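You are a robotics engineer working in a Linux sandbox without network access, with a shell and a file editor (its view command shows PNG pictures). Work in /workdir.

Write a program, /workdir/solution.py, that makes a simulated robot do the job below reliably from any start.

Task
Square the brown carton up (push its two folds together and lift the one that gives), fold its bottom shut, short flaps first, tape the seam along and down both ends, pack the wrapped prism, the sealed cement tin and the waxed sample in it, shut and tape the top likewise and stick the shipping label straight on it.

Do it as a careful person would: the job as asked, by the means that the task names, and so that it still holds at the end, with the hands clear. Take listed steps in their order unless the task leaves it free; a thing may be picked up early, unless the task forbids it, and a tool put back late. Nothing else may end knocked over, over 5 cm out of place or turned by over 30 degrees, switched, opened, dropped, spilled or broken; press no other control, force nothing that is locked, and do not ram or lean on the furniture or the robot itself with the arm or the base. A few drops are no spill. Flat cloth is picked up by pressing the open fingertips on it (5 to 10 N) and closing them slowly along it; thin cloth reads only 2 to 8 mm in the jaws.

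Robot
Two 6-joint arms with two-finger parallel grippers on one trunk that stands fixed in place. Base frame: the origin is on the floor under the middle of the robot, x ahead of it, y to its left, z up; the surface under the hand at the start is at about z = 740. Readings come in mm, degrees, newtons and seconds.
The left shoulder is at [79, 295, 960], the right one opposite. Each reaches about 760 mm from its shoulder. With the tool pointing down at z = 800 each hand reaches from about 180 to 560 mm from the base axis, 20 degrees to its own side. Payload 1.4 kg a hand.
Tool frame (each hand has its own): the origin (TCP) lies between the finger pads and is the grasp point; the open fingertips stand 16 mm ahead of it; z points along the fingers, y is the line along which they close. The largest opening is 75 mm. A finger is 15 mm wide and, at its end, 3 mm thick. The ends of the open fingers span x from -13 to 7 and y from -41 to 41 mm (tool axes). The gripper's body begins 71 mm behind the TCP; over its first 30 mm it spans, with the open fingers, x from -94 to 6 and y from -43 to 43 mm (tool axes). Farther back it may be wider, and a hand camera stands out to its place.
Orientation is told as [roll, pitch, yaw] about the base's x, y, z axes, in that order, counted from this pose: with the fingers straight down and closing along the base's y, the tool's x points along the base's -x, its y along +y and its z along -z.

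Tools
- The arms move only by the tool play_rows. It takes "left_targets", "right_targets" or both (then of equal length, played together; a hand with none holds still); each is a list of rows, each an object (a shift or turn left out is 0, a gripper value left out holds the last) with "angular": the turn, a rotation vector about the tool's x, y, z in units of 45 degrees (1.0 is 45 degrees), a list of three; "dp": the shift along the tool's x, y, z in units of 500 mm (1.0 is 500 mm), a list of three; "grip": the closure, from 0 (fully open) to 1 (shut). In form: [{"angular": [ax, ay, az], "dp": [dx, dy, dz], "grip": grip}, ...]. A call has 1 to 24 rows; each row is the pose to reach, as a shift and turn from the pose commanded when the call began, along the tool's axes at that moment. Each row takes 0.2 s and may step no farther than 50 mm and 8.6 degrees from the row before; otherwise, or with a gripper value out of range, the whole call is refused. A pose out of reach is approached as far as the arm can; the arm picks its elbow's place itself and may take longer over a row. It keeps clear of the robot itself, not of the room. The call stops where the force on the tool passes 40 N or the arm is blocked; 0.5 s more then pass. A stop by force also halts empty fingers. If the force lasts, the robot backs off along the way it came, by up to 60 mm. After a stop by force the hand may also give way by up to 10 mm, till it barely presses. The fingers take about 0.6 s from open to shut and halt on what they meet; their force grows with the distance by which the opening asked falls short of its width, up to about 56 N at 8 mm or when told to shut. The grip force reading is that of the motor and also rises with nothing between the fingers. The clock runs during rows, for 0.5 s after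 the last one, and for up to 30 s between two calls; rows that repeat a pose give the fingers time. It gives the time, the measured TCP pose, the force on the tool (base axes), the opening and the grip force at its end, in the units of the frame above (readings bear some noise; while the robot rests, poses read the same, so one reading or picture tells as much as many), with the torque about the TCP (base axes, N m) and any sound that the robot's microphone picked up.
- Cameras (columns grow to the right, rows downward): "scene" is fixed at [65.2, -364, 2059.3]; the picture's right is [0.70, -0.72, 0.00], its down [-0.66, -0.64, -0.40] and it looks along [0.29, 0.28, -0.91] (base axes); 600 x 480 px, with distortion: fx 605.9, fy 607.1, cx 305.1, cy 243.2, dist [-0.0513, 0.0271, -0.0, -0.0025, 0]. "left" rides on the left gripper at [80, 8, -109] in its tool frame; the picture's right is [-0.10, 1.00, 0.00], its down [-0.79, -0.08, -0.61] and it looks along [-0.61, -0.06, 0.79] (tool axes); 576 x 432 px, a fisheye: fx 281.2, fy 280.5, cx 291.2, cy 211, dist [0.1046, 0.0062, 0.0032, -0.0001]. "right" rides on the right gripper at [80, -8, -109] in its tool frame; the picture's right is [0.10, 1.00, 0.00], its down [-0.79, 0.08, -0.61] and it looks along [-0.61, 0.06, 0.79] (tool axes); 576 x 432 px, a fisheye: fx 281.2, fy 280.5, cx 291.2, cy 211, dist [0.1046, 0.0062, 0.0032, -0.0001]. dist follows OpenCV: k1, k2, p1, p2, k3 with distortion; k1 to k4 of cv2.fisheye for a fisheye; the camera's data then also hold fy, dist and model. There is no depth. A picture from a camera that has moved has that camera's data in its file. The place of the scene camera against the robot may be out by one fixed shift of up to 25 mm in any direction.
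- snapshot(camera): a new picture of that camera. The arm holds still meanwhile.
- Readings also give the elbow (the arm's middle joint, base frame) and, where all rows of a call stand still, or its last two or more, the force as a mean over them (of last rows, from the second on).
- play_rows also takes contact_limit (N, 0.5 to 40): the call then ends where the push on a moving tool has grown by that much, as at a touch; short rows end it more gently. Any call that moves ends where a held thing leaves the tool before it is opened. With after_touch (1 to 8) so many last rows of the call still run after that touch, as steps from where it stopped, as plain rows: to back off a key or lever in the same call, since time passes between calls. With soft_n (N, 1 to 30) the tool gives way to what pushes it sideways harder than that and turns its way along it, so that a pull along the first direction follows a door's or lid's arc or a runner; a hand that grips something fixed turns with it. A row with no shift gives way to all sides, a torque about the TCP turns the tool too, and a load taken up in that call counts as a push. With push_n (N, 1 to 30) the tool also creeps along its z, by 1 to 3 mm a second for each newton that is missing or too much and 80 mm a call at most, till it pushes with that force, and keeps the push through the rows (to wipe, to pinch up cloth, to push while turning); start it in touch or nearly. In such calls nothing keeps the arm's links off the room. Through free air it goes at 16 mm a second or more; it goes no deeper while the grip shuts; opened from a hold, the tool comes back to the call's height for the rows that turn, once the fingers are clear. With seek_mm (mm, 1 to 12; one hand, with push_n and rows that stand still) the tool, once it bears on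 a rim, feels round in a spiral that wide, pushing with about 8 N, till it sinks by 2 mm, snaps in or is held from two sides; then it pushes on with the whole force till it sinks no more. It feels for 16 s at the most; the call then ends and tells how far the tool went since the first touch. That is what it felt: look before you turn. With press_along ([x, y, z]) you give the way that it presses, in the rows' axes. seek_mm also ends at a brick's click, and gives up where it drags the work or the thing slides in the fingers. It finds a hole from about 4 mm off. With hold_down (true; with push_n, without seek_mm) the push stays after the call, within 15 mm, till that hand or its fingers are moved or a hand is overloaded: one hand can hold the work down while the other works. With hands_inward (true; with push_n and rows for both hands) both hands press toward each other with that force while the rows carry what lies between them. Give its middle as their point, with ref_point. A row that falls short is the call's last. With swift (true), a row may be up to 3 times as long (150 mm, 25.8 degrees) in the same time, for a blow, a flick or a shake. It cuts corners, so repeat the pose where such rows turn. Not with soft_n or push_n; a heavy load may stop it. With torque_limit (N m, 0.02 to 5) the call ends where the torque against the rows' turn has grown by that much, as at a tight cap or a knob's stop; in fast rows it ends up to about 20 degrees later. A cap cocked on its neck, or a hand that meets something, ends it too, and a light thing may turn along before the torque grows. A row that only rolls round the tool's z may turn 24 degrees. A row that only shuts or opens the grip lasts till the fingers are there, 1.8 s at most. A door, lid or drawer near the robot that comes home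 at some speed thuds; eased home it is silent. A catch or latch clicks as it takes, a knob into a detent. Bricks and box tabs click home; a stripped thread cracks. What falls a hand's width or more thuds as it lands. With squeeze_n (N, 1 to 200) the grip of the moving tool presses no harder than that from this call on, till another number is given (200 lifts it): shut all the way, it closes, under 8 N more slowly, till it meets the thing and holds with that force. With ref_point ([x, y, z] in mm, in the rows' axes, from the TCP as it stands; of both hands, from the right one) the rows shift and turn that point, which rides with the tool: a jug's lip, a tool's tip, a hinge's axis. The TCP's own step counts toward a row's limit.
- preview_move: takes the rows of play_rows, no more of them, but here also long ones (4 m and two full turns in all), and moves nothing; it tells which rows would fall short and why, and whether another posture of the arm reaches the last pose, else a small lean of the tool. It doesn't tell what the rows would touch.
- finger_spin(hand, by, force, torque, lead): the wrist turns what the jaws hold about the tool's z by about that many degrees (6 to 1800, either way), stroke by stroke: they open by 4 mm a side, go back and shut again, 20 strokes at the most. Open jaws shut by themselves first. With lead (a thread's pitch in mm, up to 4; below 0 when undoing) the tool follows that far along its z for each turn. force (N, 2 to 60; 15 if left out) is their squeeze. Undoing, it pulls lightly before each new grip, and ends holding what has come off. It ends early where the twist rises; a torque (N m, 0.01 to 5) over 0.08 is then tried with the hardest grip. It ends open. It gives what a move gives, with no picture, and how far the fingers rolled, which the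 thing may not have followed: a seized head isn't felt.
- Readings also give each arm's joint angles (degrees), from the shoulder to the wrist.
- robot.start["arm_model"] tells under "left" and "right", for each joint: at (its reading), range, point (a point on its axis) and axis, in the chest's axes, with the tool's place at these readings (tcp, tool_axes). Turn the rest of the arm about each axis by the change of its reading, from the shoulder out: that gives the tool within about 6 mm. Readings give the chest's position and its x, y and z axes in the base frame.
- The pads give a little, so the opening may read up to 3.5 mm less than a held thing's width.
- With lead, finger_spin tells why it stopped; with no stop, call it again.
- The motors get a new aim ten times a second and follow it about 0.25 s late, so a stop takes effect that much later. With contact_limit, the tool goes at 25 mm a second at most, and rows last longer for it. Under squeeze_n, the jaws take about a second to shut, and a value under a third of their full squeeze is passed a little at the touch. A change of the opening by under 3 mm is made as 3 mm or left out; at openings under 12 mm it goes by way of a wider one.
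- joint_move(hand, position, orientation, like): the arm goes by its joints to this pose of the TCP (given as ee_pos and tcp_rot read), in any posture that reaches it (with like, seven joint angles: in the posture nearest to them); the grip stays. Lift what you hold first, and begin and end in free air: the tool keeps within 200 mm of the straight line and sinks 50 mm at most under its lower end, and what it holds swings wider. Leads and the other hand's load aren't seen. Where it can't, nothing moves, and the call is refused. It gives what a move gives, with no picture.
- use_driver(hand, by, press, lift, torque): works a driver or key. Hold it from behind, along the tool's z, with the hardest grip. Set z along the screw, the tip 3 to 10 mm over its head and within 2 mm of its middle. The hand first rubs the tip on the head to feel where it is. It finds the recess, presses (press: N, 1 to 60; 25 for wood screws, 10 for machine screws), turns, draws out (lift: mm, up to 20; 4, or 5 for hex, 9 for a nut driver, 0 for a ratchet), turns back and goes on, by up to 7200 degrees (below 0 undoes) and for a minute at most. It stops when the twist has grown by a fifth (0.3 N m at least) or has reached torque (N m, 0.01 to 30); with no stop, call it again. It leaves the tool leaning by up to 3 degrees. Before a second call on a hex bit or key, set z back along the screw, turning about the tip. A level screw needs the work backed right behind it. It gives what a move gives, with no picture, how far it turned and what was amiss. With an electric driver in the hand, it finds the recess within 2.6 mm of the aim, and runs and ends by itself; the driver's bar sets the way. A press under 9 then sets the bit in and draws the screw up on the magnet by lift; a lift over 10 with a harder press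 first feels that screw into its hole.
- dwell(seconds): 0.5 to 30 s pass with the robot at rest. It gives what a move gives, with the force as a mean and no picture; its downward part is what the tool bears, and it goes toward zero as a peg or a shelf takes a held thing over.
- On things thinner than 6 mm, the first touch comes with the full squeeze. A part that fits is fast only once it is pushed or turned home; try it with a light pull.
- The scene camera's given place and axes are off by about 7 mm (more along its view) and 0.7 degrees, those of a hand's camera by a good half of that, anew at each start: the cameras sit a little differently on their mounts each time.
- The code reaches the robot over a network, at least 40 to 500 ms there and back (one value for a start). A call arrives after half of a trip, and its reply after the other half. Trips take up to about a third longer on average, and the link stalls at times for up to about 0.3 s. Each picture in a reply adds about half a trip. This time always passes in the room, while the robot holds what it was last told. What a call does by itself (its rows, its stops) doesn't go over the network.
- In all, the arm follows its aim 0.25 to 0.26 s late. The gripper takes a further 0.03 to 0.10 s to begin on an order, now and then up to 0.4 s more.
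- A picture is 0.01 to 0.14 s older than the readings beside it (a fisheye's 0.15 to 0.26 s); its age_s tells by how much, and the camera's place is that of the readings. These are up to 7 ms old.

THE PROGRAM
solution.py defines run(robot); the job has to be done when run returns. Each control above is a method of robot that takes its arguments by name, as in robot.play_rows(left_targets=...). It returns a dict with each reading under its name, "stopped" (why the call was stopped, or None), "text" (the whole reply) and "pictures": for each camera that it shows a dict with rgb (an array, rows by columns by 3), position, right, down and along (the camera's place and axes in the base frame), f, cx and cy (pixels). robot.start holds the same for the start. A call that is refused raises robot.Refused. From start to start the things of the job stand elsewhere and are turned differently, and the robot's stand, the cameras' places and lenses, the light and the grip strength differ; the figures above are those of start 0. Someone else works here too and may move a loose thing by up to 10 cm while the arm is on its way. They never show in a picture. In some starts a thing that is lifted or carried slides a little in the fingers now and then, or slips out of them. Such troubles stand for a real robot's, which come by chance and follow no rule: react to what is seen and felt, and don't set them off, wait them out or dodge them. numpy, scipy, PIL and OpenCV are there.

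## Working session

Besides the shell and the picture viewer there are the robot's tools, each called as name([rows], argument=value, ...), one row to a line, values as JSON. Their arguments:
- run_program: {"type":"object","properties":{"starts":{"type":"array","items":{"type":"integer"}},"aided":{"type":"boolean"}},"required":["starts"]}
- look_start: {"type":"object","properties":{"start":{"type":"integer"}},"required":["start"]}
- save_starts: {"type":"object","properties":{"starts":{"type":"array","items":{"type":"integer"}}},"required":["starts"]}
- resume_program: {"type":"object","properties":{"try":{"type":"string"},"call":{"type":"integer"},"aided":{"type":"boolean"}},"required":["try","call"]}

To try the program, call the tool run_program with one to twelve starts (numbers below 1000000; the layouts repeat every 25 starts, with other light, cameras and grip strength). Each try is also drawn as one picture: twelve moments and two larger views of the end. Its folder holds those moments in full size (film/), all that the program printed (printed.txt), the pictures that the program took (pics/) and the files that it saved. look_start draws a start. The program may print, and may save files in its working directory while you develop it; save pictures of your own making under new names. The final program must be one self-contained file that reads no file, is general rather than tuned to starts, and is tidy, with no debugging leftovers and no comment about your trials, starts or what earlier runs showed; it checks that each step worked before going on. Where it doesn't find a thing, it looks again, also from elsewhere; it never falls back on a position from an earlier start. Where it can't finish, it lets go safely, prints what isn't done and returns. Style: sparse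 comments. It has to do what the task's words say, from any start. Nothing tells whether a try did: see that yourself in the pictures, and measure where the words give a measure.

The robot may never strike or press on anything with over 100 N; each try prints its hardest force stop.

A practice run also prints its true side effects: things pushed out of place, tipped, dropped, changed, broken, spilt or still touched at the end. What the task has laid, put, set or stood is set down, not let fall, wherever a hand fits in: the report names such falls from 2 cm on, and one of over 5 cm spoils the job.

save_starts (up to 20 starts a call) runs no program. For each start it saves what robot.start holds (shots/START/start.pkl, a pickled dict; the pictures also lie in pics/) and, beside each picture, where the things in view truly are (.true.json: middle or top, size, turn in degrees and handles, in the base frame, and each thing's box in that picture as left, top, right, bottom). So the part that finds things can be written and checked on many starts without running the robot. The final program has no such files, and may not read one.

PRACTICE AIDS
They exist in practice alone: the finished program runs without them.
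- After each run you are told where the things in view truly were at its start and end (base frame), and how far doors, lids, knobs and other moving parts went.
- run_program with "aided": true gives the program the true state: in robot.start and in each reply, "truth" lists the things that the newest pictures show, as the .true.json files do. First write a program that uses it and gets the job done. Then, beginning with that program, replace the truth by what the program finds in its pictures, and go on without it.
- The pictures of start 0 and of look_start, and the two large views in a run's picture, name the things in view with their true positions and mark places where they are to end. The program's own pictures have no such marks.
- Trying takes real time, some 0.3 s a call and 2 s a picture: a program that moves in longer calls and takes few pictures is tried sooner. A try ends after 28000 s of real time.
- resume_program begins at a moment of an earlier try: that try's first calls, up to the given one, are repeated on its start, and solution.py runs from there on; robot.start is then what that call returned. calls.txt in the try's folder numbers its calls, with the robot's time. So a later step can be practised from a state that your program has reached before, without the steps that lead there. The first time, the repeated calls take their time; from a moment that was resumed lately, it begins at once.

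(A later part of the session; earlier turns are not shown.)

```bash
cd /workdir && cat src/40_rig.py src/48_things.py
```

```text
class Trouble(Exception):
    pass


class Stopped(Trouble):
    pass


# Per joint: how far friction holds it behind its command, its droop, its play (degrees), its stiffness (N m / rad).
FRICTION = vec(0.38, 1.05, 0.95, 1.28, 1.12, 0.87)
DROOP = vec(0, 0.22, 0.2, 0.05, 0, 0)
PLAY = vec(0.17, 0.06, 0.03, 0.05, 0.08, 0.08)
STIFFNESS = vec(80, 80, 80, 10, 10, 10)
USUAL_POSTURE = vec(5, 15, 95, 70, 90, 0)
TRUNK = [Box(pose(), (-200, -400, 0), (124, 400, 900), "trunk"), Box(pose(), (-200, -400, 790), (167, 400, 878), "beam"),
         Drum((-20, 0), 60, 1700, "mast")]
PARK = {h: pose((300, -430 * SIDE[h], 1000), DOWN_AXES) for h in HANDS}
TABLE_TOP = Box(pose(), (0, -2000, 0), (2000, 2000, TABLE), "table")


def friction(q):
    return FRICTION + vec(0, 0.9 * sind(q[1]), 0, 0, 0, 0)


def between(A, B, mm=30.0, deg=5.0):
    d, a = gap(A, B)
    n = max(1, math.ceil(max(d / mm, a / deg)))
    return [blend(A, B, (k + 1) / n) for k in range(n)]


def through(poses, mm=30.0, deg=5.0):
    return [T for A, B in zip(poses, poses[1:]) for T in between(A, B, mm, deg)]


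class Arm:
    """State of one arm. Poses are true ones; `error` (joint offsets, base, camera mount) maps readings to them."""

    def __init__(self, hand, reply):
        self.hand = hand
        self.set_error(np.zeros(18))
        self.lean = np.zeros(6)
        self.read(reply)
        self.command = self.q.copy()
        self.aim = self.q.copy()
        self.sure = False
        self.load = None
        self.weight = None

    def set_error(self, error):
        self.error = error
        base = arm_base(self.hand)
        drift = (fk(self.hand, USUAL_POSTURE + error[:6]) - fk(self.hand, USUAL_POSTURE))[:3, 3]
        self.base = pose(base - drift + error[6:9], rotvec(error[9:12])) @ pose(-base)
        self.unbase = inv(self.base)
        self.mount = pose(error[12:15], rotvec(error[15:18]))

    def read(self, reply):
        h = self.hand
        self.told = read_pose(reply, h)
        self.q = read_joints(reply, h)
        finer = ik(h, self.told)[0]
        if np.abs(finer - self.q).max() < 0.4:
            self.q = finer
        self.force = np.array(reply.get(h + "_mean force", reply[h + "_force"]), float)
        self.moment = np.array(reply[h + "_moment"], float)
        self.opening = reply[h + "_opening"]

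    def at(self, q):
        return self.base @ fk(self.hand, q + self.error[:6])

    def solve(self, T):
        q, spare = ik(self.hand, self.unbase @ T)
        q = q - self.error[:6]
        return q, min(spare if q[2] < 20 else 99, (q - JOINT_LOW).min(), (JOINT_HIGH - q).min())

    @property
    def now(self):
        return self.at(self.q - PLAY * self.lean)

    @property
    def goal(self):
        return self.at(self.aim)

    def give(self, q):
        """How far (mm) the tool gives to a newton."""
        J = jacobian(self.hand, q)[:3]
        return 1000 * (J / STIFFNESS) @ J.T + 0.5 * np.eye(3)

    def force_for(self, shift):
        return np.linalg.solve(self.give(self.q), shift)

    def balls(self, q=None, opening=None, load=True):
        q = self.q if q is None else q
        tool = hand_balls(self.hand, round(self.opening if opening is None else opening))
        if load and self.load is not None:
            tool = np.vstack([tool, self.load])
        links = arm_balls(self.hand, q + self.error[:6])
        outward = np.minimum(np.linalg.norm(links[:, :2] - arm_base(self.hand)[:2], axis=1, keepdims=True) / 400, 1)
        return np.vstack([moved(self.at(q), tool), links + (moved(self.base, links) - links) * outward])

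    def bulk(self, q=None, opening=None):
        """A coarse cover, as an obstacle for the other arm."""
        q = self.q if q is None else q
        half = (self.opening if opening is None else opening) / 2
        fingers = np.array([(x, s * (half + y), z, r) for s in (-1, 1) for x, y, z, r in
                            ((-4, 0, 4, 13), (-10, 4, -20, 19), (-12, 12, -50, 27), (-50, 8, -55, 27))])
        rest = self.balls(q, opening)
        return Balls(np.vstack([moved(self.at(q), fingers), rest[rest[:, 3] > 0]]), self.hand + " arm")


class Rig:
    def __init__(self, robot):
        self.robot = robot
        self.arm = {h: Arm(h, robot.start) for h in HANDS}
        self.scene_error = pose()
        self.rng = np.random.default_rng(0)
        self.heard = []
        self.tints = {}

    def call(self, name, **args):
        reply = getattr(self.robot, name)(**args)
        dev_reply(self, name, reply)  # dev
        for line in re.findall(r"heard: (.*)", reply["text"]):
            self.heard += line.split(", ")
        if "left_ee_pos" in reply:
            for arm in self.arm.values():
                arm.read(reply)
        return reply

    def other(self, hand):
        return self.arm["left" if hand == "right" else "right"]

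    def look(self, camera):
        view = View(self.call("snapshot", camera=camera)["pictures"][camera])
        view.camera = camera
        view.joints = {h: a.q - PLAY * a.lean for h, a in self.arm.items()}
        view.openings = {h: a.opening for h, a in self.arm.items()}  # dev
        if camera in HANDS:
            view.mount = inv(self.arm[camera].told) @ view.told
        self.aim_view(view)
        view.hide(np.vstack([arm.bulk().balls for arm in self.arm.values()]))
        view.tint = self.tints.get(camera)
        dev_view(self, view)  # dev
        return view

    def aim_view(self, view):
        if view.camera in HANDS:
            arm = self.arm[view.camera]
            view.T = arm.at(view.joints[view.camera]) @ view.mount @ arm.mount
        else:
            view.T = view.told @ self.scene_error

    def resync(self, hand):
        """Makes the commanded pose known again; needs free air."""
        arm = self.arm[hand]
        if arm.sure:
            return
        q = np.clip(arm.q, JOINT_LOW + 1, JOINT_HIGH - 1)
        T = fk(hand, q)
        try:
            self.call("joint_move", hand=hand, position=T[:3, 3].tolist(),
                      orientation=told_angles(T[:3, :3]).tolist(), like=np.insert(q, 2, 0).tolist())
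        except self.robot.Refused as why:
            log("resync refused", why); DEV["n"] += 1  # dev
            return
        arm.command, arm.aim, arm.lean, arm.sure = q, arm.q.copy(), np.zeros(6), True

    def commands(self, arm, joints, pushes, lean):
        """Commands that lead the joints by their friction and by the give under load."""
        out, last = [], arm.aim
        for q, push in zip(joints, pushes):
            lean = np.clip(lean + (q - last) / 0.15, -1, 1)
            last = q
            wrench = np.zeros(6)
            wrench[:len(push)] = push
            if arm.weight is not None:
                lift = UP * arm.weight[0]
                wrench += np.r_[lift, np.cross(fk(arm.hand, q)[:3, :3] @ arm.weight[1] / 1000, lift)]
            give = np.degrees(jacobian(arm.hand, q).T @ wrench / STIFFNESS) if wrench.any() else 0.0
            out.append((np.clip(q + lean * friction(q) - DROOP + give, JOINT_LOW + 0.5, JOINT_HIGH - 0.5), q, lean))
        return out

    def run(self, paths, grip=None, push=None, rest=1, **options):
        """Plays poses (or joint angles) for one or both hands."""
        count = max(len(p) for p in paths.values()) + rest

        def padded(items):
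            return list(items) + [items[-1]] * (count - len(items))

        plans, grips = {}, {}
        for h, path in paths.items():
            arm = self.arm[h]
            joints = [np.clip(p if np.ndim(p) == 1 else arm.solve(p)[0], JOINT_LOW, JOINT_HIGH) for p in path]
            dev_reach(arm, path)  # dev
            force = (push or {}).get(h, np.zeros(3))
            plans[h] = self.commands(arm, padded(joints), padded(force if isinstance(force, list) else [force]), arm.lean)
            value = (grip or {}).get(h)
            grips[h] = padded(value if isinstance(value, list) else [value])
        steps, last = [], {h: self.arm[h].command for h in paths}
        for k in range(count):
            gaps = [gap(fk(h, last[h]), fk(h, plans[h][k][0])) for h in paths]
            n = max(1, math.ceil(max(max(d / 46, a / 7.9) for d, a in gaps)))
            for i in range(1, n + 1):
                steps.append({h: (last[h] + (plans[h][k][0] - last[h]) * i / n, *plans[h][k][1:], grips[h][k])
                              for h in paths})
            last = {h: plans[h][k][0] for h in paths}
        size = math.ceil(len(steps) / math.ceil(len(steps) / 24))
        size = DEV.get("chunk") or size  # dev
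        while steps:
            stopped, done = self.play(steps[:size], options)
            if DEV.get("chunk"): DEV["trace"](self)  # dev
            if stopped and ("left the tool" not in stopped or any(self.arm[h].load is not None for h in paths)):
                raise Stopped(stopped)
            steps = steps[done:]

    def play(self, steps, options):
        args = {}
        for h in steps[0]:
            origin, rows = inv(fk(h, self.arm[h].command)), []
            for step in steps:
                D = origin @ fk(h, step[h][0])
                rows.append({"dp": (D[:3, 3] / 500).tolist(), "angular": (rotlog(D[:3, :3]) / 45).tolist()})
                if step[h][3] is not None:
                    rows[-1]["grip"] = float(step[h][3])
            args[h + "_targets"] = rows
        reply = self.call("play_rows", **args, **options)
        row = re.search(r"in row (\d+)", reply["stopped"] or "")
        for h in steps[0]:
            arm = self.arm[h]
            if reply["stopped"]:
                track = [arm.command] + [step[h][0] for step in steps]
                track = [a + (b - a) * t for a, b in zip(track, track[1:]) for t in np.linspace(0, 1, 9)]
                arm.sure = "now the measured one" in reply["text"]
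                arm.command = arm.q.copy() if arm.sure else min(track, key=lambda q: norm(fk(h, q)[:3, 3] - arm.told[:3, 3]))
                arm.aim, arm.lean = arm.q.copy(), np.zeros(6)
            else:
                arm.command, arm.aim, arm.lean = steps[-1][h][:3]
        dev_moved(self, list(steps[0]), reply)  # dev
        return reply["stopped"], max(1, int(row[1]) - 1) if row else len(steps)

    def go(self, hand, *poses, mm=30.0, deg=5.0, grip=None, push=None, **options):
        path = through([self.arm[hand].goal, *poses], mm, deg)
        self.run({hand: path}, {hand: grip}, None if push is None else {hand: push}, **options)

    def go_both(self, left, right, mm=30.0, deg=5.0, **options):
        ends = {"left": left, "right": right}
        n = max(len(between(self.arm[h].goal, ends[h], mm, deg)) for h in HANDS)
        self.run({h: [blend(self.arm[h].goal, ends[h], (k + 1) / n) for k in range(n)] for h in HANDS}, **options)

    def follow(self, paths, push, most, rows=3):
        """Plays paths against a load, adding up to `most` newtons to the expected push where a hand falls behind."""
        extra = {h: np.zeros(3) for h in paths}
        for k in range(0, max(map(len, paths.values())), rows):
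            self.run({h: path[k:k + rows] for h, path in paths.items()}, rest=0,
                     push={h: [force + extra[h] for force in push[h][k:k + rows]] for h in paths})
            for h in paths:
                extra[h] = limited(extra[h] + 0.7 * self.arm[h].force_for((self.arm[h].goal - self.arm[h].now)[:3, 3]), most)

    def trim(self, *hands, within=3.5, tries=2):
        """Nudges the joints that friction has left off their aim."""
        for _ in range(tries):
            step = {}
            for arm in (self.arm[h] for h in hands):
                if gap(arm.now, arm.goal)[0] > within:
                    miss, lead = arm.aim - arm.q + PLAY * arm.lean, arm.command - arm.q
                    way, off = np.sign(miss), np.abs(miss) > np.where(miss * arm.lean > 0, 0.1, 0.35)
                    command = arm.q + miss + way * np.maximum(way * lead, 0.85 * friction(arm.q) - way * DROOP)
                    step[arm.hand] = (np.where(off, command, arm.command), arm.aim, np.where(off, way, arm.lean), None)
            if not step:
                return
            self.play([step] * 2, {})

    def grip(self, hand, opening, squeeze=None, push=None):
        options = {} if squeeze is None else {"squeeze_n": squeeze}
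        self.run({hand: [self.arm[hand].aim]}, {hand: 1 - opening / 75}, push and {hand: vec(*push)}, 2, **options)

    def plan(self, hand, end, things, margin=20.0, opening=None):
        """A way for the joints from the present aim to `end` that keeps clear of the things."""
        arm = self.arm[hand]
        things = list(things) + TRUNK + [TABLE_TOP, self.other(hand).bulk()]
        ends = [arm.aim, end]

        def rooms(q):
            balls = arm.balls(q, opening)
            return np.array([room(balls, [t]) for t in things])

        tips = [arm.at(q) for q in ends]
        slack = [np.minimum(rooms(q) - 1.5, margin) for q in ends]

        def free(q):
            T = arm.at(q)
            need = np.full(len(things), margin)
            for tip, near in zip(tips, slack):
                need = np.minimum(need, near + 0.25 * norm(T[:3, 3] - tip[:3, 3]))
            return self.unfolded(hand, q) and (rooms(q) >= need).all()

        def clear(a, b):
            n = math.ceil(reach_of(b - a) / 14)
            order = sorted(range(1, n + 1), key=lambda k: -(k & -k))
            return all(free(a + (b - a) * k / n) for k in order)

        if clear(*ends):
            return ends
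        trees = [[(ends[0], None)], [(ends[1], None)]]
        low = np.maximum(np.minimum(*ends) - vec(30, 45, 40, 45, 35, 35), JOINT_LOW + 3)
        high = np.minimum(np.maximum(*ends) + vec(25, 15, 35, 35, 35, 35), JOINT_HIGH - 3)

        def grow(tree, target, limit):
            node = min(tree, key=lambda n: reach_of(n[0] - target))
            for _ in range(limit):
                far = reach_of(target - node[0])
                q = target if far < 60 else node[0] + (target - node[0]) * 60 / far
                if not clear(node[0], q):
                    break
                node = (q, node)
                tree.append(node)
                if far < 60:
                    return node, True
            return node, False

        for turn in range(900):
            side = turn % 2
            target = self.rng.uniform(low, high)
            if turn < 8:
                T = tips[side]
                target, spare = arm.solve(shifted(T, [UP * 90, -T[:3, 2] * 90, UP * 160, UP * 70 - T[:3, 2] * 110][turn // 2]))
                if spare < 1:
                    continue
            a, _ = grow(trees[side], target, 4)
            b, met = grow(trees[1 - side], a[0], 40)
            if met:
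                break
        else:
            return None
        halves = []
        for node in ((a, b) if side == 0 else (b, a)):
            halves.append([])
            while node is not None:
                halves[-1].append(node[0])
                node = node[1]
        way = halves[0][::-1] + halves[1][1:]
        for _ in range(40):
            i, j = sorted(self.rng.integers(0, len(way), 2))
            if j > i + 1 and clear(way[i], way[j]):
                way[i + 1:j] = []
        return way

    @staticmethod
    def unfolded(hand, q):
        """Whether the hand and its camera stay clear of their own arm."""
        shoulder, elbow, pitch, _, T = arm_chain(hand, q)
        links = np.array([a + (b - a) * t for a, b in ((shoulder - UP * 60, elbow), (elbow, pitch)) for t in (0, 0.2, 0.4, 0.6, 0.8)])
        ends = apply(T, [CAMERA_AT[hand], TIP])
        return np.linalg.norm(links[:, None] - ends, axis=-1).min() > 105

    def travel(self, hand, target, things, margin=20.0, opening=None, speed=1.0, rest=1):
        arm = self.arm[hand]
        end = target if np.ndim(target) == 1 else arm.solve(target)[0]
        widest = max(arm.opening, opening or 0)
        way = self.plan(hand, end, things, margin, widest) or self.plan(hand, end, things, margin / 3, widest)
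        if way is None:
            raise Trouble(f"no free way for the {hand} hand")
        path = []
        for a, b in zip(way, way[1:]):
            d, turn = np.sum([gap(fk(hand, a + (b - a) * t), fk(hand, a + (b - a) * (t + 0.25))) for t in (0, 0.25, 0.5, 0.75)], 0)
            n = max(1, math.ceil(max(d / 40, turn / 7, np.abs(b - a).max() / 8) / speed))
            path += [a + (b - a) * (k + 1) / n for k in range(n)] + [b]
        grip = None if opening is None else {hand: 1 - opening / 75}
        self.run({hand: path[:-1]}, grip, rest=rest)

    def park(self, hand, things, opening=None):
        if gap(self.arm[hand].goal, PARK[hand])[0] > 5:
            self.travel(hand, PARK[hand], things, opening=opening)


def reach_of(dq):
    """Roughly how far (mm) a change of the joints moves the hand."""
    return norm(dq * vec(9, 9, 7, 4.5, 3.3, 2.2))


LENGTH, WIDTH, HEIGHT, FLAP, CARD = 220.0, 150.0, 101.0, 76.0, 3.5
HALF = vec(LENGTH / 2 + CARD, WIDTH / 2 + CARD, HEIGHT / 2)
RIM = HEIGHT / 2 + FLAP
LID = HEIGHT / 2 + CARD / 2
SIDES = [vec(1, 0, 0), vec(-1, 0, 0), vec(0, 1, 0), vec(0, -1, 0)]
OPEN, SHUT = (0, 0, 0, 0), (90, 90, 90, 90)


def on_table(x, y, yaw, height=0.0):
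    return pose((x, y, TABLE + height), rz(yaw))


def heading(T):
    return atan2d(T[1, 0], T[0, 0])


def block(low, high):
    return np.array(list(itertools.product(*zip(low, high))), float)


def cylinder(x, y, radius, low, high):
    return np.array([(x + radius * cosd(a), y + radius * sind(a), z) for a in range(0, 360, 15) for z in (low, high)])


def slab(section, half):
    return np.array([(x, y, z) for x, z in section for y in (-half, half)], float)


def flap_frame(B, end, side, angle):
    """A flap's pose: its origin in the middle of its crease, z along it to its edge, x out of its outer face."""
    out = UP * end
    at = side * (HALF - CARD / 2) + out * (HEIGHT / 2 - 0.5 - CARD * abs(side[0]))
    return B @ pose(at, axes(out * cosd(angle) - side * sind(angle), x=side * cosd(angle) + out * sind(angle)))


def flap_plates(B, end, angles=OPEN, thick=CARD):
    return [Box(flap_frame(B, end, side, angle), (-thick / 2, -half, 0), (thick / 2, half, FLAP))
            for side, angle, half in zip(SIDES, angles, (72, 72, 107, 107))]


def wall_plates(B):
    return [Box(B, side * (HALF - CARD) - HALF * (1 - abs(side)), side * HALF + HALF * (1 - abs(side))) for side in SIDES]


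def carton_body(B, bottom=RIM, top=RIM):
    return Box(B, (-HALF[0], -HALF[1], -bottom), (HALF[0], HALF[1], top))


def grounded(B, bottom=RIM, top=RIM):
    """The carton's pose, raised or lowered till it touches the table."""
    low = np.abs(B[2, :2]) @ HALF[:2] + max(B[2, 2] * bottom, -B[2, 2] * top)
    return pose((B[0, 3], B[1, 3], TABLE + low), B[:3, :3])


class Thing:
    """Something on the table. `looks` gives its convex solids by colour, `hint` the colour to search for, `period` its symmetry."""

    def __init__(self, name, looks, hint, height, period, *boxes):
        self.name, self.looks, self.hint, self.height, self.period, self.boxes = name, looks, hint, height, period, boxes
        self.T = None

    def body(self, T=None):
        return [Box(self.T if T is None else T, *box) for box in self.boxes]


class Item(Thing):
    """A thing to be packed. Its pose is that of its middle."""

    def __init__(self, name, colour, hint, length, width, weight):
        half = vec(length, width, 40) / 2
        self.round = length == width
        solid = cylinder(0, 0, width / 2, -20, 20) if self.round else block(-half, half)
        super().__init__(name, {colour: [solid]}, hint, 20, 0 if self.round else 180, (-half, half))
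        self.length, self.width, self.weight = length, width, weight
        self.packed = None

    def body(self, T=None):
        T = self.T if T is None else T
        return [Drum(T[:2, 3], self.width / 2, T[2, 3] + 20)] if self.round else super().body(T)

    def balls(self):
        reach = (self.length - self.width) / 2
        return np.array([(x, 0, 0, self.width / 2) for x in np.linspace(-reach, reach, 1 + int(reach / 10))])


class Carton(Thing):
    """The squared carton: x along it, z through its ends. `flaps` holds the angles at the +z and the -z end."""

    def __init__(self, T):
        super().__init__("carton", None, "card", 0, 180)
        self.T, self.weight, self.corner, self.flaps = T, 1.5, 90.0, {1: OPEN, -1: OPEN}
        self.reshape()

    def solids(self, corner, upper):
        shear = np.array([[1, -cosd(corner), 0], [0, sind(corner), 0], [0, 0, 1]])
        plates = wall_plates(pose()) + flap_plates(pose(), 1, upper) + flap_plates(pose(), -1, self.flaps[-1])
        return {"card": [(block(-p.half, p.half) @ p.R.T + p.mid) @ shear.T for p in plates]}

    def reshape(self, upper=None, lower=None):
        self.flaps = {1: upper or self.flaps[1], -1: lower or self.flaps[-1]}
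        self.bottom, self.top = (LID + (RIM - LID) * cosd(min(self.flaps[end])) for end in (-1, 1))
        self.looks = self.solids(self.corner, self.flaps[1])

    def body(self, T=None):
        return [carton_body(self.T if T is None else T, self.bottom, self.top)]


def flat_carton():
    """Its origin lies under the middle of the wall that is on the table; the top flaps point along +y."""
    walls = [(-110, 0), (110, 0), (260, 5), (260, 13), (40, 13), (-110, 7)]
    short = [(-107, 0), (110, 0), (257, 6), (257, 13), (40, 12), (-107, 6)]
    solids = [slab(walls, HEIGHT / 2), slab(short, RIM - 4), block((-107, -RIM, 0), (107, RIM, CARD)), block((43, -RIM, 9), (257, RIM, 13))]
    return Thing("carton", {"card": solids}, "card", 0, 360, ((-110, -RIM, 0), (260, RIM, 13)))


def tape_gun():
    """Its origin is in the handle, x points toward the roller."""
    red = [block((-59, -11, -16), (72, 11, 16)), cylinder(128, 26, 38, 24, 25)]
    return Thing("tape gun", {"red": red}, "red", 29, 360,
                 ((-60, -12, -29), (75, 12, 17)), ((72, -30, -29), (184, 82, 29)), ((180, -48, -29), (248, 10, 29)))


def label_feeder():
    """Its origin is the middle of the label, whose free end points along -y."""
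    looks = {"dark": [block((-60, -25, -75), (60, 85, -1))], "white": [block((-38, -57, -0.2), (38, 57, 0))]}
    return Thing("label feeder", looks, "dark", 75, 360, ((-60, -33, -75), (60, 85, 0)), ((-38, -57, -2), (38, -30, 1)))


def leaflet():
    board = np.array([(x, y, z) for x in (-210, 210) for y, z in ((-96, 2), (-94, 0), (37, 265), (39, 263))], float)
    return Thing("leaflet", {"white": [board]}, "white", 0, 360,
                 ((-210, -97, 0), (210, 97, 90)), ((-210, -52, 0), (210, 97, 180)), ((-210, -7, 0), (210, 97, 265)))


def contents():
    return [Item("wrapped prism", "blue", "blue", 160, 40, 4.5), Item("sealed cement tin", "warm", "yellow", 54, 54, 1.4),
            Item("waxed sample", "red", "red", 50, 50, 1.4)]
```

```bash
cd /workdir && cat src/50_sight.py src/52_calib.py dev.py exp/v1.py mk.sh py.sh show.sh dry.py
```

```text
def ramp(value, low, high):
    return np.clip((value - low) / (high - low), 0, 1)


# From a pixel's warmth (red over blue), green and light, all as logs against the table's, to its share of a colour.
COLOURS = {
    "table": lambda w, g, l: ramp(np.abs(w), 0.14, 0.07) * ramp(l, -0.45, -0.3) * ramp(l, 0.4, 0.25),
    "card": lambda w, g, l: ramp(w, 0.08, 0.66) * ramp(np.abs(g - 0.06), 0.22, 0.14),
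    "tape": lambda w, g, l: ramp(w, 0.85, 1.05) * ramp(np.abs(g - 0.08), 0.22, 0.14),
    "red": lambda w, g, l: ramp(g, 0, -0.3),
    "yellow": lambda w, g, l: ramp(g, 0.17, 0.3),
    "blue": lambda w, g, l: ramp(w, -0.02, -0.36),
    "warm": lambda w, g, l: ramp(w, 0.03, 0.2),
    "white": lambda w, g, l: ramp(l, -0.1, 0.35) * ramp(w, 0.6, 0.4),
    "paper": lambda w, g, l: ramp(w, 0.62, 0.34) * ramp(w, 0.04, 0.14) * ramp(l, -0.25, 0),
    "dark": lambda w, g, l: ramp(l, -0.12, -0.42) * ramp(np.abs(w - 0.1), 0.25, 0.12),
}


def tones(view):
    r, g, b = np.log(cv2.GaussianBlur(view.rgb.astype(np.float32), (0, 0), 0.7) + 8).transpose(2, 0, 1)
    return np.dstack([r - b, g - (r + b) / 2, (r + g + b) / 3])


def level_grid(z, step):
    x, y = np.meshgrid(np.arange(150.0, 1100, step), np.arange(-1000.0, 800, step), indexing="ij")
    return np.dstack([x, y, np.full_like(x, z)])


def table_tone(views):
    """The table is the coldest large surface before the robot."""
    points, found = level_grid(TABLE, 8)[26:80, 65:170], []
    for view in views:
        px = view.project(points)
        found.append(view.sample(px, tones(view))[view.sample(px, view.clear) > 0.9])
    found = np.vstack(found)
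    found = found[found[:, 2] > np.median(found[:, 2]) - 0.25]
    return np.median(found[np.abs(found[:, 0] - np.percentile(found[:, 0], 18)) < 0.06], 0)


def share(view, colour):
    if colour not in view.shares:
        view.shares[colour] = COLOURS[colour](*(tones(view) - view.tint).transpose(2, 0, 1)).astype(np.float32)
    return view.shares[colour]


def level_map(views, colour, z, step=5):
    """The share of a colour all over a level plane."""
    grid = level_grid(z, step)
    total, weight = np.zeros((2, *grid.shape[:2]), np.float32)
    for view in views:
        px, sight = view.project(grid), grid - view.T[:3, 3]
        seen = view.sample(px, view.clear) * (-sight[..., 2] > 0.5 * np.linalg.norm(sight, axis=-1))
        total += view.sample(px, share(view, colour)) * seen
        weight += seen
    return grid, total / np.maximum(weight, 1)


def table_outline(views, known):
    """The convex hull of what is seen of the table top, and of points known to lie on it."""
    grid, table = level_map(views, "table", TABLE)
    count, labels, stats, _ = cv2.connectedComponentsWithStats(
        cv2.morphologyEx((table > 0.55).astype(np.uint8), cv2.MORPH_OPEN, cv2.getStructuringElement(cv2.MORPH_ELLIPSE, (7, 7))))
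    large = [k for k in range(1, count) if stats[k, 4] > 0.1 * stats[1:, 4].max()]
    return cv2.convexHull(np.vstack([grid[np.isin(labels, large)], *known])[:, :2].astype(np.float32))


def silhouette(solids, eye, step):
    """Points on the outline of convex solids as seen from the eye, as weights of their corners, and the normals there."""
    corners = np.vstack(solids) - eye
    local = corners @ axes(corners.mean(0), x=(1, 0.3, 0.1))
    weights, normals, cones, first = [], [], [], 0
    for solid in solids if local[:, 2].min() > 15 else []:
        own = local[first:first + len(solid)]
        a = first + cv2.convexHull((1000 * own[:, :2] / own[:, 2:]).astype(np.float32), returnPoints=False)[:, 0]
        b, first = np.roll(a, -1), first + len(solid)
        n = np.cross(corners[b], corners[a])
        cones.append(n / (np.linalg.norm(n, axis=1)[:, None] + 1e-9))
        run = np.r_[0, np.cumsum(np.linalg.norm(n, axis=1) / np.linalg.norm(corners[a], axis=1))]
        edge, t = np.divmod(np.interp(np.arange(step / 2, run[-1], step), run, np.arange(len(run))), 1)
        edge, pick = edge.astype(int), np.eye(len(corners))
        weights.append(pick[a[edge]] * (1 - t[:, None]) + pick[b[edge]] * t[:, None])
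        normals.append(cones[-1][edge])
    weights, normals = np.vstack([np.zeros((0, len(corners))), *weights]), np.vstack([np.zeros((0, 3)), *normals])
    free = np.ones(len(weights), bool)
    for cone, off in itertools.product(cones, (0.3, 5)):
        free &= ((weights @ corners + off * normals) @ cone.T).max(1) > 0
    return weights[free], normals[free]


def edges(view, colour, points, normals, reach):
    """Searches so far (mm) along the normals for where a colour ends: which points show, which have an edge, and how far out."""
    pixel = max(0.6, norm(points.mean(0) - view.T[:3, 3]) / view.f[0])
    steps = np.arange(-6 - round(2 * reach / pixel), 7 + round(2 * reach / pixel)) * pixel / 2
    lines = view.project(points[:, None] + normals[:, None] * steps[:, None])
    own, clear = view.sample(lines, share(view, colour)), view.sample(lines, view.clear) > 0.9
    fits = clear[:, :-12] & clear[:, 12:] & (np.maximum(own[:, :-12], own[:, 3:-9]) > 0.65) & (own[:, 12:] < 0.4)
    slope = (own[:, 4:-8] - own[:, 8:-4]) * fits
    peak = np.abs(np.arange(slope.shape[1]) - slope.argmax(1)[:, None]) <= 3
    weight = np.maximum(slope, 0) ** 2 * peak + 1e-12
    return clear[:, len(steps) // 2], slope.max(1) > 0.15, weight @ steps[6:-6] / weight.sum(1)


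def traced(looks, views, reach, step=8.0):
    """For each view and colour: the outline's weights, the edges found, their normals, and how many points show."""
    for view, (colour, solids) in itertools.product(views, looks.items()):
        weights, normals = silhouette(solids, view.T[:3, 3], step)
        if len(weights):
            points = weights @ np.vstack(solids)
            shown, good, out = edges(view, colour, points, normals, reach)
            yield view, colour, weights[good], (points + normals * out[:, None])[good], normals[good], (shown | good).sum()


def placed(looks, T):
    return {colour: [apply(T, solid) for solid in solids] for colour, solids in looks.items()}


def nudged(T, x):
    return pose(T[:3, 3] + (x[0], x[1], 0), rz(x[2]) @ T[:3, :3])


def robust_fit(misfit, x, scale, weight, rounds=2):
    """Gauss-Newton steps on Cauchy-weighted misfits, with a unit prior on x. Also gives the doubt that is left."""
    for _ in range(rounds):
        r = misfit(x)
        J = np.column_stack([(misfit(x + d * 1e-3) - r) / 1e-3 for d in np.eye(len(x))])
        step = np.zeros(len(x))
        for _ in range(6):
            w = weight ** 2 / (1 + ((r + J @ step) / scale) ** 2)
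            spread = np.linalg.inv(J.T @ (J * w[:, None]) + np.eye(len(x)))
            step = -spread @ (J.T @ (w * r) + x)
        x = x + step
    return x, np.sqrt(np.diag(spread))


def fit_outline(shape, doubt, views, reaches=(12, 8, 5, 4)):
    """Fits the numbers that shape() takes to the pictures. Also gives their doubt and the share of the outline that agrees."""
    def misfit(x):
        corners = {colour: np.vstack(solids) for colour, solids in shape(x * doubt).items()}
        return np.concatenate([[0]] + [((w @ corners[colour] - p) * n).sum(1) for _, colour, w, p, n, _ in found])

    x = np.zeros(len(doubt))
    for reach in reaches:
        found = list(traced(shape(x * doubt), views, reach))
        x, left = robust_fit(misfit, x, reach / 2.5, 0.25, 1)
    return x * doubt, left * doubt, (np.abs(misfit(x)) < 3.5).sum() / (4 + sum(f[-1] for f in found))


def agreement(looks, views, shifts, depth):
    """How well the outline agrees with the pictures after each of the shifts."""
    total, count = np.zeros(len(shifts)), 1
    for view, (colour, solids) in itertools.product(views, looks.items()):
        weights, normals = silhouette(solids, view.T[:3, 3], np.ptp(np.vstack(solids), axis=0).max() / 12)
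        if len(weights):
            inner, outer = (view.project(weights @ np.vstack(solids) + side * depth * normals + shifts[:, None]) for side in (-1, 1))
            own = share(view, colour)
            value = view.sample(inner, own) * (1 - view.sample(outer, own)) * view.sample(outer, view.clear) - view.sample(inner, share(view, "table"))
            total += (value * view.sample(inner, view.clear)).sum(1)
            count += len(weights)
    return total / count


def sweep(thing, views, T, reach, turn):
    """The best pose on a coarse grid round T."""
    corners = np.vstack(sum(thing.looks.values(), []))
    size, middle = np.ptp(corners, axis=0), (corners.min(0) + corners.max(0)) / 2
    step = 12.0 if size[1] > 125 else 7.0
    line = np.arange(-(reach // step), reach // step + 1) * step
    shifts = np.array([(x, y, 0) for x in line for y in line if math.hypot(x, y) <= reach])
    turns = np.linspace(-turn, turn, 1 + 2 * math.ceil(turn * size.max() / step / 130)) if thing.period else [0]
    best = (-math.inf, T)
    for P in (turned(T, rz(a), apply(T, middle)) for a in turns):
        values = agreement(placed(thing.looks, P), views, shifts, 0.75 * step)
        if values.max() > best[0]:
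            best = (values.max(), shifted(P, shifts[values.argmax()]))
    return best


def refine(thing, views, T):
    """The pose near T that fits the pictures, and how well (0 where they show too little of the thing)."""
    x, doubt, agreed = fit_outline(lambda x: placed(thing.looks, nudged(T, x)), vec(12, 12, 6 if thing.period else 0.01), views)
    return agreed * (doubt[:2].max() < 4), nudged(T, x)


def track(thing, views):
    """Like refine, for a thing that may have been shifted."""
    near = refine(thing, views, thing.T)
    if near[0] > 0.66:
        return near
    far = refine(thing, views, sweep(thing, views, thing.T, 130, 45)[1])
    return far if far[0] > near[0] + 0.05 else near


def discover(thing, views, table, others):
    """Like refine, for a thing that may lie anywhere on the table."""
    corners = np.vstack(next(iter(thing.looks.values())))
    size, middle = np.ptp(corners, axis=0), (corners.min(0) + corners.max(0)) / 2
    grid, hint = level_map(views, thing.hint, TABLE + thing.height + middle[2])
    on_top = cv2.fillConvexPoly(np.zeros(hint.shape, np.uint8), ((table[:, 0] - grid[0, 0, :2]) / 5)[:, ::-1].astype(np.int32), 1)
    hint *= cv2.dilate(on_top, np.ones((25, 25), np.uint8))
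    for body in others:
        hint *= body.distance(grid * (1, 1, 0) + UP * (TABLE + 5)) > 5
    hint, found = cv2.GaussianBlur(hint, (0, 0), size[:2].min() / 15), []
    for _ in range(4):
        seed = grid[np.unravel_index(hint.argmax(), hint.shape)]
        if hint.max() > 0.04:
            best = sorted(views, key=lambda v: -v.sample(v.project(seed + (corners - middle) / 2), v.clear).mean() - 0.2 * (not v.fisheye))
            found.append(sweep(thing, best[:2], place(seed, rz(-90), middle), 20 + size.max() / 4, thing.period / 2))
        hint *= np.linalg.norm(grid - seed, axis=-1) > 30 + size.max() / 3
    return max([refine(thing, views, T) for _, T in sorted(found, key=lambda f: -f[0])[:2]] + [(0.0, None)], key=lambda f: f[0])


# Points on the outer and inner edges of the open fingers as the left camera sees them; the right one is its mirror.
FINGER_OUTLINE = [
    (-1, [(7, -41.2, 10.2), (7, -43.7, -4.7), (7, -47.1, -16.7), (7, -51.2, -26.6), (7, -55.0, -35.6), (7, -58.8, -44.9)]),
    (1, [(1.5, -37.5, 11.8), (-5.3, -37.5, 7.2), (-11, -37.5, 1), (-16, -37.5, -5.4), (-20.7, -37.5, -12.5), (-25.6, -37.5, -19.6)]),
    (1, [(7, 40.7, 7.6), (7, 43.4, -7.4), (7, 47.2, -18.8), (7, 50.9, -27.6), (7, 54.2, -35.6), (7, 57.0, -42.4)]),
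    (-1, [(-6.9, 37.5, 23.3), (-14.2, 37.5, 17.3), (-20.7, 37.5, 10), (-26, 37.5, 1.9), (-30.7, 37.5, -6.6), (-35.2, 37.5, -15.3)])]
ARM_DOUBT = vec(1.2, 1.2, 1.2, 3, 3, 3, 4, 4, 4, 0.6, 0.6, 0.6, 3, 3, 5, 0.4, 0.4, 0.4)
SCENE_DOUBT = vec(14, 14, 20, 0.7, 0.7, 0.7)


def finger_edges(view, hand, mount, reach):
    """Model points, found pixels and normals on the outlines of the open fingers."""
    light = np.log(cv2.GaussianBlur(view.rgb.max(2).astype(np.float32), (0, 0), 0.8) + 40)
    steps = np.arange(-reach - 1, reach + 1.01, 0.25)
    found = []
    for side, points in FINGER_OUTLINE:
        points = np.array(points) * vec(1, -SIDE[hand], 1)
        px = view.project(points, mount)
        t = np.gradient(px, axis=0)
        n = np.column_stack([-t[:, 1], t[:, 0]]) / np.linalg.norm(t, axis=1)[:, None]
        n *= np.sign(n[:, :1]) * side * -SIDE[hand]
        line = view.sample(px[:, None] + n[:, None] * steps[None, :, None], light)
        rise = line[:, 8:] - line[:, :-8]
        good = rise.max(1) > 0.12
        found.append((points[good], (px + n * steps[rise.argmax(1) + 4][:, None])[good], n[good]))
    return [np.vstack(part) for part in zip(*found)]


def adjust(rig, views, flat, flat_doubt=(30, 30, 5)):
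    """Fits the errors of both arms and of the scene camera, and the flat carton's place, to pictures of it."""
    doubt, guess = np.r_[ARM_DOUBT, ARM_DOUBT, SCENE_DOUBT, flat_doubt], flat.T

    def settle(x):
        x = x * doubt
        rig.arm["left"].set_error(x[:18])
        rig.arm["right"].set_error(x[18:36])
        rig.scene_error = pose(x[36:39], rotvec(x[39:42]))
        for view in views:
            rig.aim_view(view)
        flat.T = nudged(guess, x[42:])

    def misfit(x):
        settle(x)
        parts = [((v.project(apply(flat.T, p)) - px) * n).sum(1) for v, p, px, n in outlines]
        parts += [((v.project(p, v.mount @ rig.arm[v.camera].mount) - px) * n).sum(1) for v, p, px, n in fingers]
        return np.concatenate(parts)

    x = np.zeros(len(doubt))
    for reach in (60, 40, 25, 14, 8, 4, 3):
        settle(x)
        outlines = []
        for view, _, weights, found, normals, _ in traced(placed(flat.looks, flat.T), views, reach):
            px = view.project(found)
            t = view.project(found + np.cross(normals, found - view.T[:3, 3]) / 500) - px
            outlines.append((view, weights @ np.vstack(flat.looks["card"]), px, t[:, ::-1] * (-1, 1) / np.linalg.norm(t, axis=1)[:, None]))
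        fingers = [(v, *finger_edges(v, v.camera, v.mount @ rig.arm[v.camera].mount, min(reach, 14))) for v in views if v.fisheye]
        x = robust_fit(misfit, x, max(0.8, reach / 4), 1 / max(3, reach / 2))[0]
    return float(np.median(np.abs(misfit(x))))


def survey_postures(rig, hand, target, things, count=6):
    """Unlike postures from which the hand's camera sees the target."""
    arm, found = rig.arm[hand], []
    things = things + TRUNK + [rig.other(hand).bulk()]
    for tried in range(30000):
        q = rig.rng.uniform((-35, -20, 70, -45, 50, -100), (65, 60, 140, 80, 130, 100))
        T = fk(hand, q)
        sight = target - apply(T, CAMERA_AT[hand])
        if (T[:3, :3].T @ unit(sight) @ unit((-0.45, 0, 0.9)) > cosd(16) and 200 < norm(sight) < 330 + tried / 80
                and sight[2] < -170 and room(arm.balls(q), things) > 35 and rig.unfolded(hand, q)):
            found.append(q)
        if len(found) == 40:
            break
    chosen = [arm.aim]
    while len(chosen) <= min(count, len(found)):
        chosen.append(max(found, key=lambda q: min(norm((q - c) * vec(2, 1.5, 1, 1, 1, 0.5)) for c in chosen)))
    for k in range(1, len(chosen)):
        chosen[k:] = sorted(chosen[k:], key=lambda q: reach_of(q - chosen[k - 1]))
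    return chosen[1:]


def viewing_posture(rig, hand, target, eye, things, slack=60.0):
    """A free posture with the hand's camera near `eye` and the target in the clear part of its picture."""
    arm, options = rig.arm[hand], []
    things = list(things) + TRUNK + [TABLE_TOP, rig.other(hand).bulk()]
    sight = axes((-0.35, 0.04 * SIDE[hand], 0.93), x=(1, 0, 0)).T
    for k in range(400):
        off = rig.rng.normal(0, slack * k / 400, 3)
        R = axes(np.asarray(target) - eye - off, x=(-1, 0, -1)) @ rz(rig.rng.uniform(-130, 130)) @ sight
        q, spare = arm.solve(place(eye + off, R, CAMERA_AT[hand]))
        if spare > 4:
            options.append((norm(off) + 0.04 * reach_of(q - arm.aim) + max(0, 65 - q[2]), k, q))
    for _, _, q in sorted(options):
        if rig.unfolded(hand, q) and room(arm.balls(q), things) > 20:
            return q
    return None
import pickle,json,glob,os,sys,time
DEV={}
def log(*a): print(*a)
def dev_reply(*a): pass
dev_view=dev_reach=dev_moved=dev_reply
for _f in sorted(glob.glob('/workdir/src/[1-8]*.py')): exec(compile(open(_f).read(),_f,'exec'))
from PIL import Image
np.set_printoptions(precision=1,suppress=True,linewidth=200)
def load_view(png):
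    d=json.load(open(png[:-4]+'.json')); d['rgb']=np.array(Image.open(png).convert('RGB')); return View(d)
def start_truth(s):
    T={}
    for c in ['scene','left','right']:
        for t in json.load(open(f'/workdir/shots/{s}/pics/000_{c}.true.json'))['things']: T[t['name']]=t
    return T
def tile(ims,cols,out):
    h=max(i.shape[0] for i in ims); w=max(i.shape[1] for i in ims)
    M=np.zeros((h*((len(ims)+cols-1)//cols),w*cols,3),np.uint8)
    for k,i in enumerate(ims): M[(k//cols)*h:(k//cols)*h+i.shape[0],(k%cols)*w:(k%cols)*w+i.shape[1]]=i
    Image.fromarray(M).save(out)
class FakeRobot:
    Refused=RuntimeError
    def __init__(s,n): s.start=pickle.load(open(f'/workdir/shots/{n}/start.pkl','rb'))
def load_views(run):
    out=[]
    for d in pickle.load(open(f'/workdir/runs/{run}/views.pkl','rb')):
        v=View.__new__(View); v.__dict__.update(d); out.append(v)
    return out
def gaze(v,target,width,size=420,up=(0,0,1),marks=()):
    """undistorted look at target, `width` mm wide"""
    o=v.T[:3,3]; a=unit(np.asarray(target,float)-o); r=unit(np.cross(a,up)); d=np.cross(a,r)
    s=(np.arange(size)/size-.5)*width; P=np.asarray(target,float)+s[None,:,None]*r+s[:,None,None]*d
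    im=cv2.remap(v.rgb,v.project(P).astype(np.float32),None,cv2.INTER_CUBIC)
    for m in marks:
        w=m-o; w=w*((np.asarray(target)-o)@a)/(w@a); cv2.circle(im,(int((w@r/width+.5)*size),int((w@d/width+.5)*size)),1,(0,255,0),-1)
    return im
def bright(im,g=0.7): return (255*(im/255.)**g).astype(np.uint8)
def last_run(): return sorted(os.listdir('/workdir/runs'),key=lambda r:int(r.split('_')[0]))[-1]
def prep(V,rig=None,tints=None):
    """gives old stored views their masks and tints"""
    rig=rig or Rig(FakeRobot(20))
    for v in V:
        v.shares={}
        if not hasattr(v,'clear'):
            T=v.T; B={h:a.bulk(v.joints[h],v.openings[h]).balls for h,a in rig.arm.items()}
            if v.camera!='scene': B[v.camera]=moved(T@inv(rig.arm[v.camera].at(v.joints[v.camera])@v.mount),B[v.camera])
            v.hide(np.vstack(list(B.values())))
    tints=tints or {c:table_tone([v for v in V if v.camera==c][:6]) for c in {v.camera for v in V}}
    for v in V: v.tint=tints[v.camera]
    return V
NAMES={'tape gun':'red tape gun','label feeder':'shipping label','leaflet':'carton leaflet'}
def true_pose(thing,T):
    if thing.name=='carton':
        a,b=np.array(T['brown carton']['centre']),np.array(T['brown carton back wall']['pivot']); return on_table(a[0],a[1],atan2d(b[1]-a[1],b[0]-a[0]))
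    t=T.get(NAMES.get(thing.name,thing.name))
    if t: return on_table(*(t['handles'][0] if 'handles' in t else t['centre'])[:2],t['yaw'],thing.height)
def off(thing,T,P):
    if T is None or P is None: return '?'
    D=inv(P)@T; return f"{D[0,3]:.1f},{D[1,3]:.1f}"+(f",{wrap(heading(D),thing.period):.1f}" if thing.period else '')
def draw(v,looks,reach=5,im=None,k=2):
    im=cv2.resize(v.rgb,None,fx=k,fy=k) if im is None else im
    for c,S in looks.items():
        w,n=silhouette(S,v.T[:3,3],8)
        if not len(w): continue
        p=w@np.vstack(S); sh,good,out=edges(v,c,p,n,reach)
        for q,s,g in zip(v.project(p),sh,good): cv2.circle(im,tuple(int(x) for x in np.clip((q+.5)*k,-9,9999)),1,(0,255,0) if g else (255,0,0) if s else (0,0,255),-1)
    return im
from dev import *
ims=[]
for r in('036_start28','036_start53','037_start19','053_start20'):
    V=prep(load_views(r)[:13]); T={}
    for u in V: T.update(u.truth)
    table=table_outline(V[:1],[]); others=[]; im=None; o=r+': '
    for th in [flat_carton(),leaflet(),tape_gun(),label_feeder()]+contents():
        t=time.time(); s,P=discover(th,V[:1],table,others); t=time.time()-t
        if P is None: o+=th.name+' none | '; continue
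        s2,P2=refine(th,V,P); th.T=P2; others+=th.body(); im=draw(V[0],placed(th.looks,P),im=im)
        o+=f"{th.name[-6:]} {t:.1f}s {s:.2f} {off(th,P,true_pose(th,T))} / {s2:.2f} {off(th,P2,true_pose(th,T))} | "
    print(o); cv2.polylines(im,[(2*V[0].project(np.c_[table[:,0],np.full(len(table),740)])).astype(np.int32)],True,(255,255,0)); ims.append(cv2.resize(im,None,fx=.6,fy=.6,interpolation=cv2.INTER_AREA))
tile(ims,2,'v/a.png')
#!/bin/bash
# mk.sh experiment.py [mark.json] -> solution.py (dev build)
cd /workdir
cat src/[1-8]*.py exp/lib.py > solution.py
[ -n "$2" ] && python3 -c "import json,sys;print('SAVED='+repr(json.load(open('$2'))))" >> solution.py
cat $1 >> solution.py; python3 -m py_compile solution.py
#!/bin/bash
cd /workdir; PYTHONPATH=$PYTHONPATH:/workdir OMP_NUM_THREADS=1 OPENBLAS_NUM_THREADS=1 python3 "$@"
#!/bin/bash
# show.sh [cols] [scale] : montage of the latest run's pictures + log
R=$(ls -d /workdir/runs/* | sort -V | tail -1); echo $R
cut -c1-${W:-230} $R/log.txt | tail -${N:-60}
F=$(ls $R/pics/*.png | grep -v /000_ | grep "${G:-png}" | tail -${K:-12})
[ -n "$F" ] && python3 /workdir/mont.py /workdir/v/a.png ${1:-4} ${2:-0.7} $F
true
"""dry.py: runs solution.py (dev build with SAVED) on ideal kinematics, no physics"""
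import sys,os,pickle,time
os.makedirs('/tmp/dry',exist_ok=True); os.chdir('/tmp/dry')
G={}; exec(compile(open('/workdir/solution.py').read(),'/workdir/solution.py','exec'),G); np=G['np']
class R:
    dwell=lambda **k:{'text':''}; Refused=RuntimeError; start=pickle.load(open('/workdir/shots/20/start.pkl','rb'))
def play(self,steps,options):
    for h in steps[0]:
        a=self.arm[h]; a.command,a.aim,a.lean=steps[-1][h][:3]; a.q=a.aim.copy()
        if steps[-1][h][3] is not None: a.opening=75*(1-steps[-1][h][3])
    return None,len(steps)
G['Rig'].play=play; G['Rig'].look=lambda s,c:None; G['log']=print; G['trace']=G['DEV']['trace']=lambda *a:None
rank=G['rank']
def loud(rig,hand,options,*a,**k):
    options=list(options); t=time.time(); b=rank(rig,hand,options,*a,**k); print('  rank',hand,len(options),[round(float(x[0]),1) for x in b[:4]],b and np.array(b[0][2]).round()[[0,-1]].tolist(),f'{time.time()-t:.1f}s'); return b
G['rank']=loud
rig=G['Rig'](R); G['restore'](rig,G['SAVED']); G['DEV']['now']=G['DEV']['truth']
for a in rig.arm.values(): a.q=a.aim.copy()
G['DEV']['DRY']=1; G['main'](rig)
```

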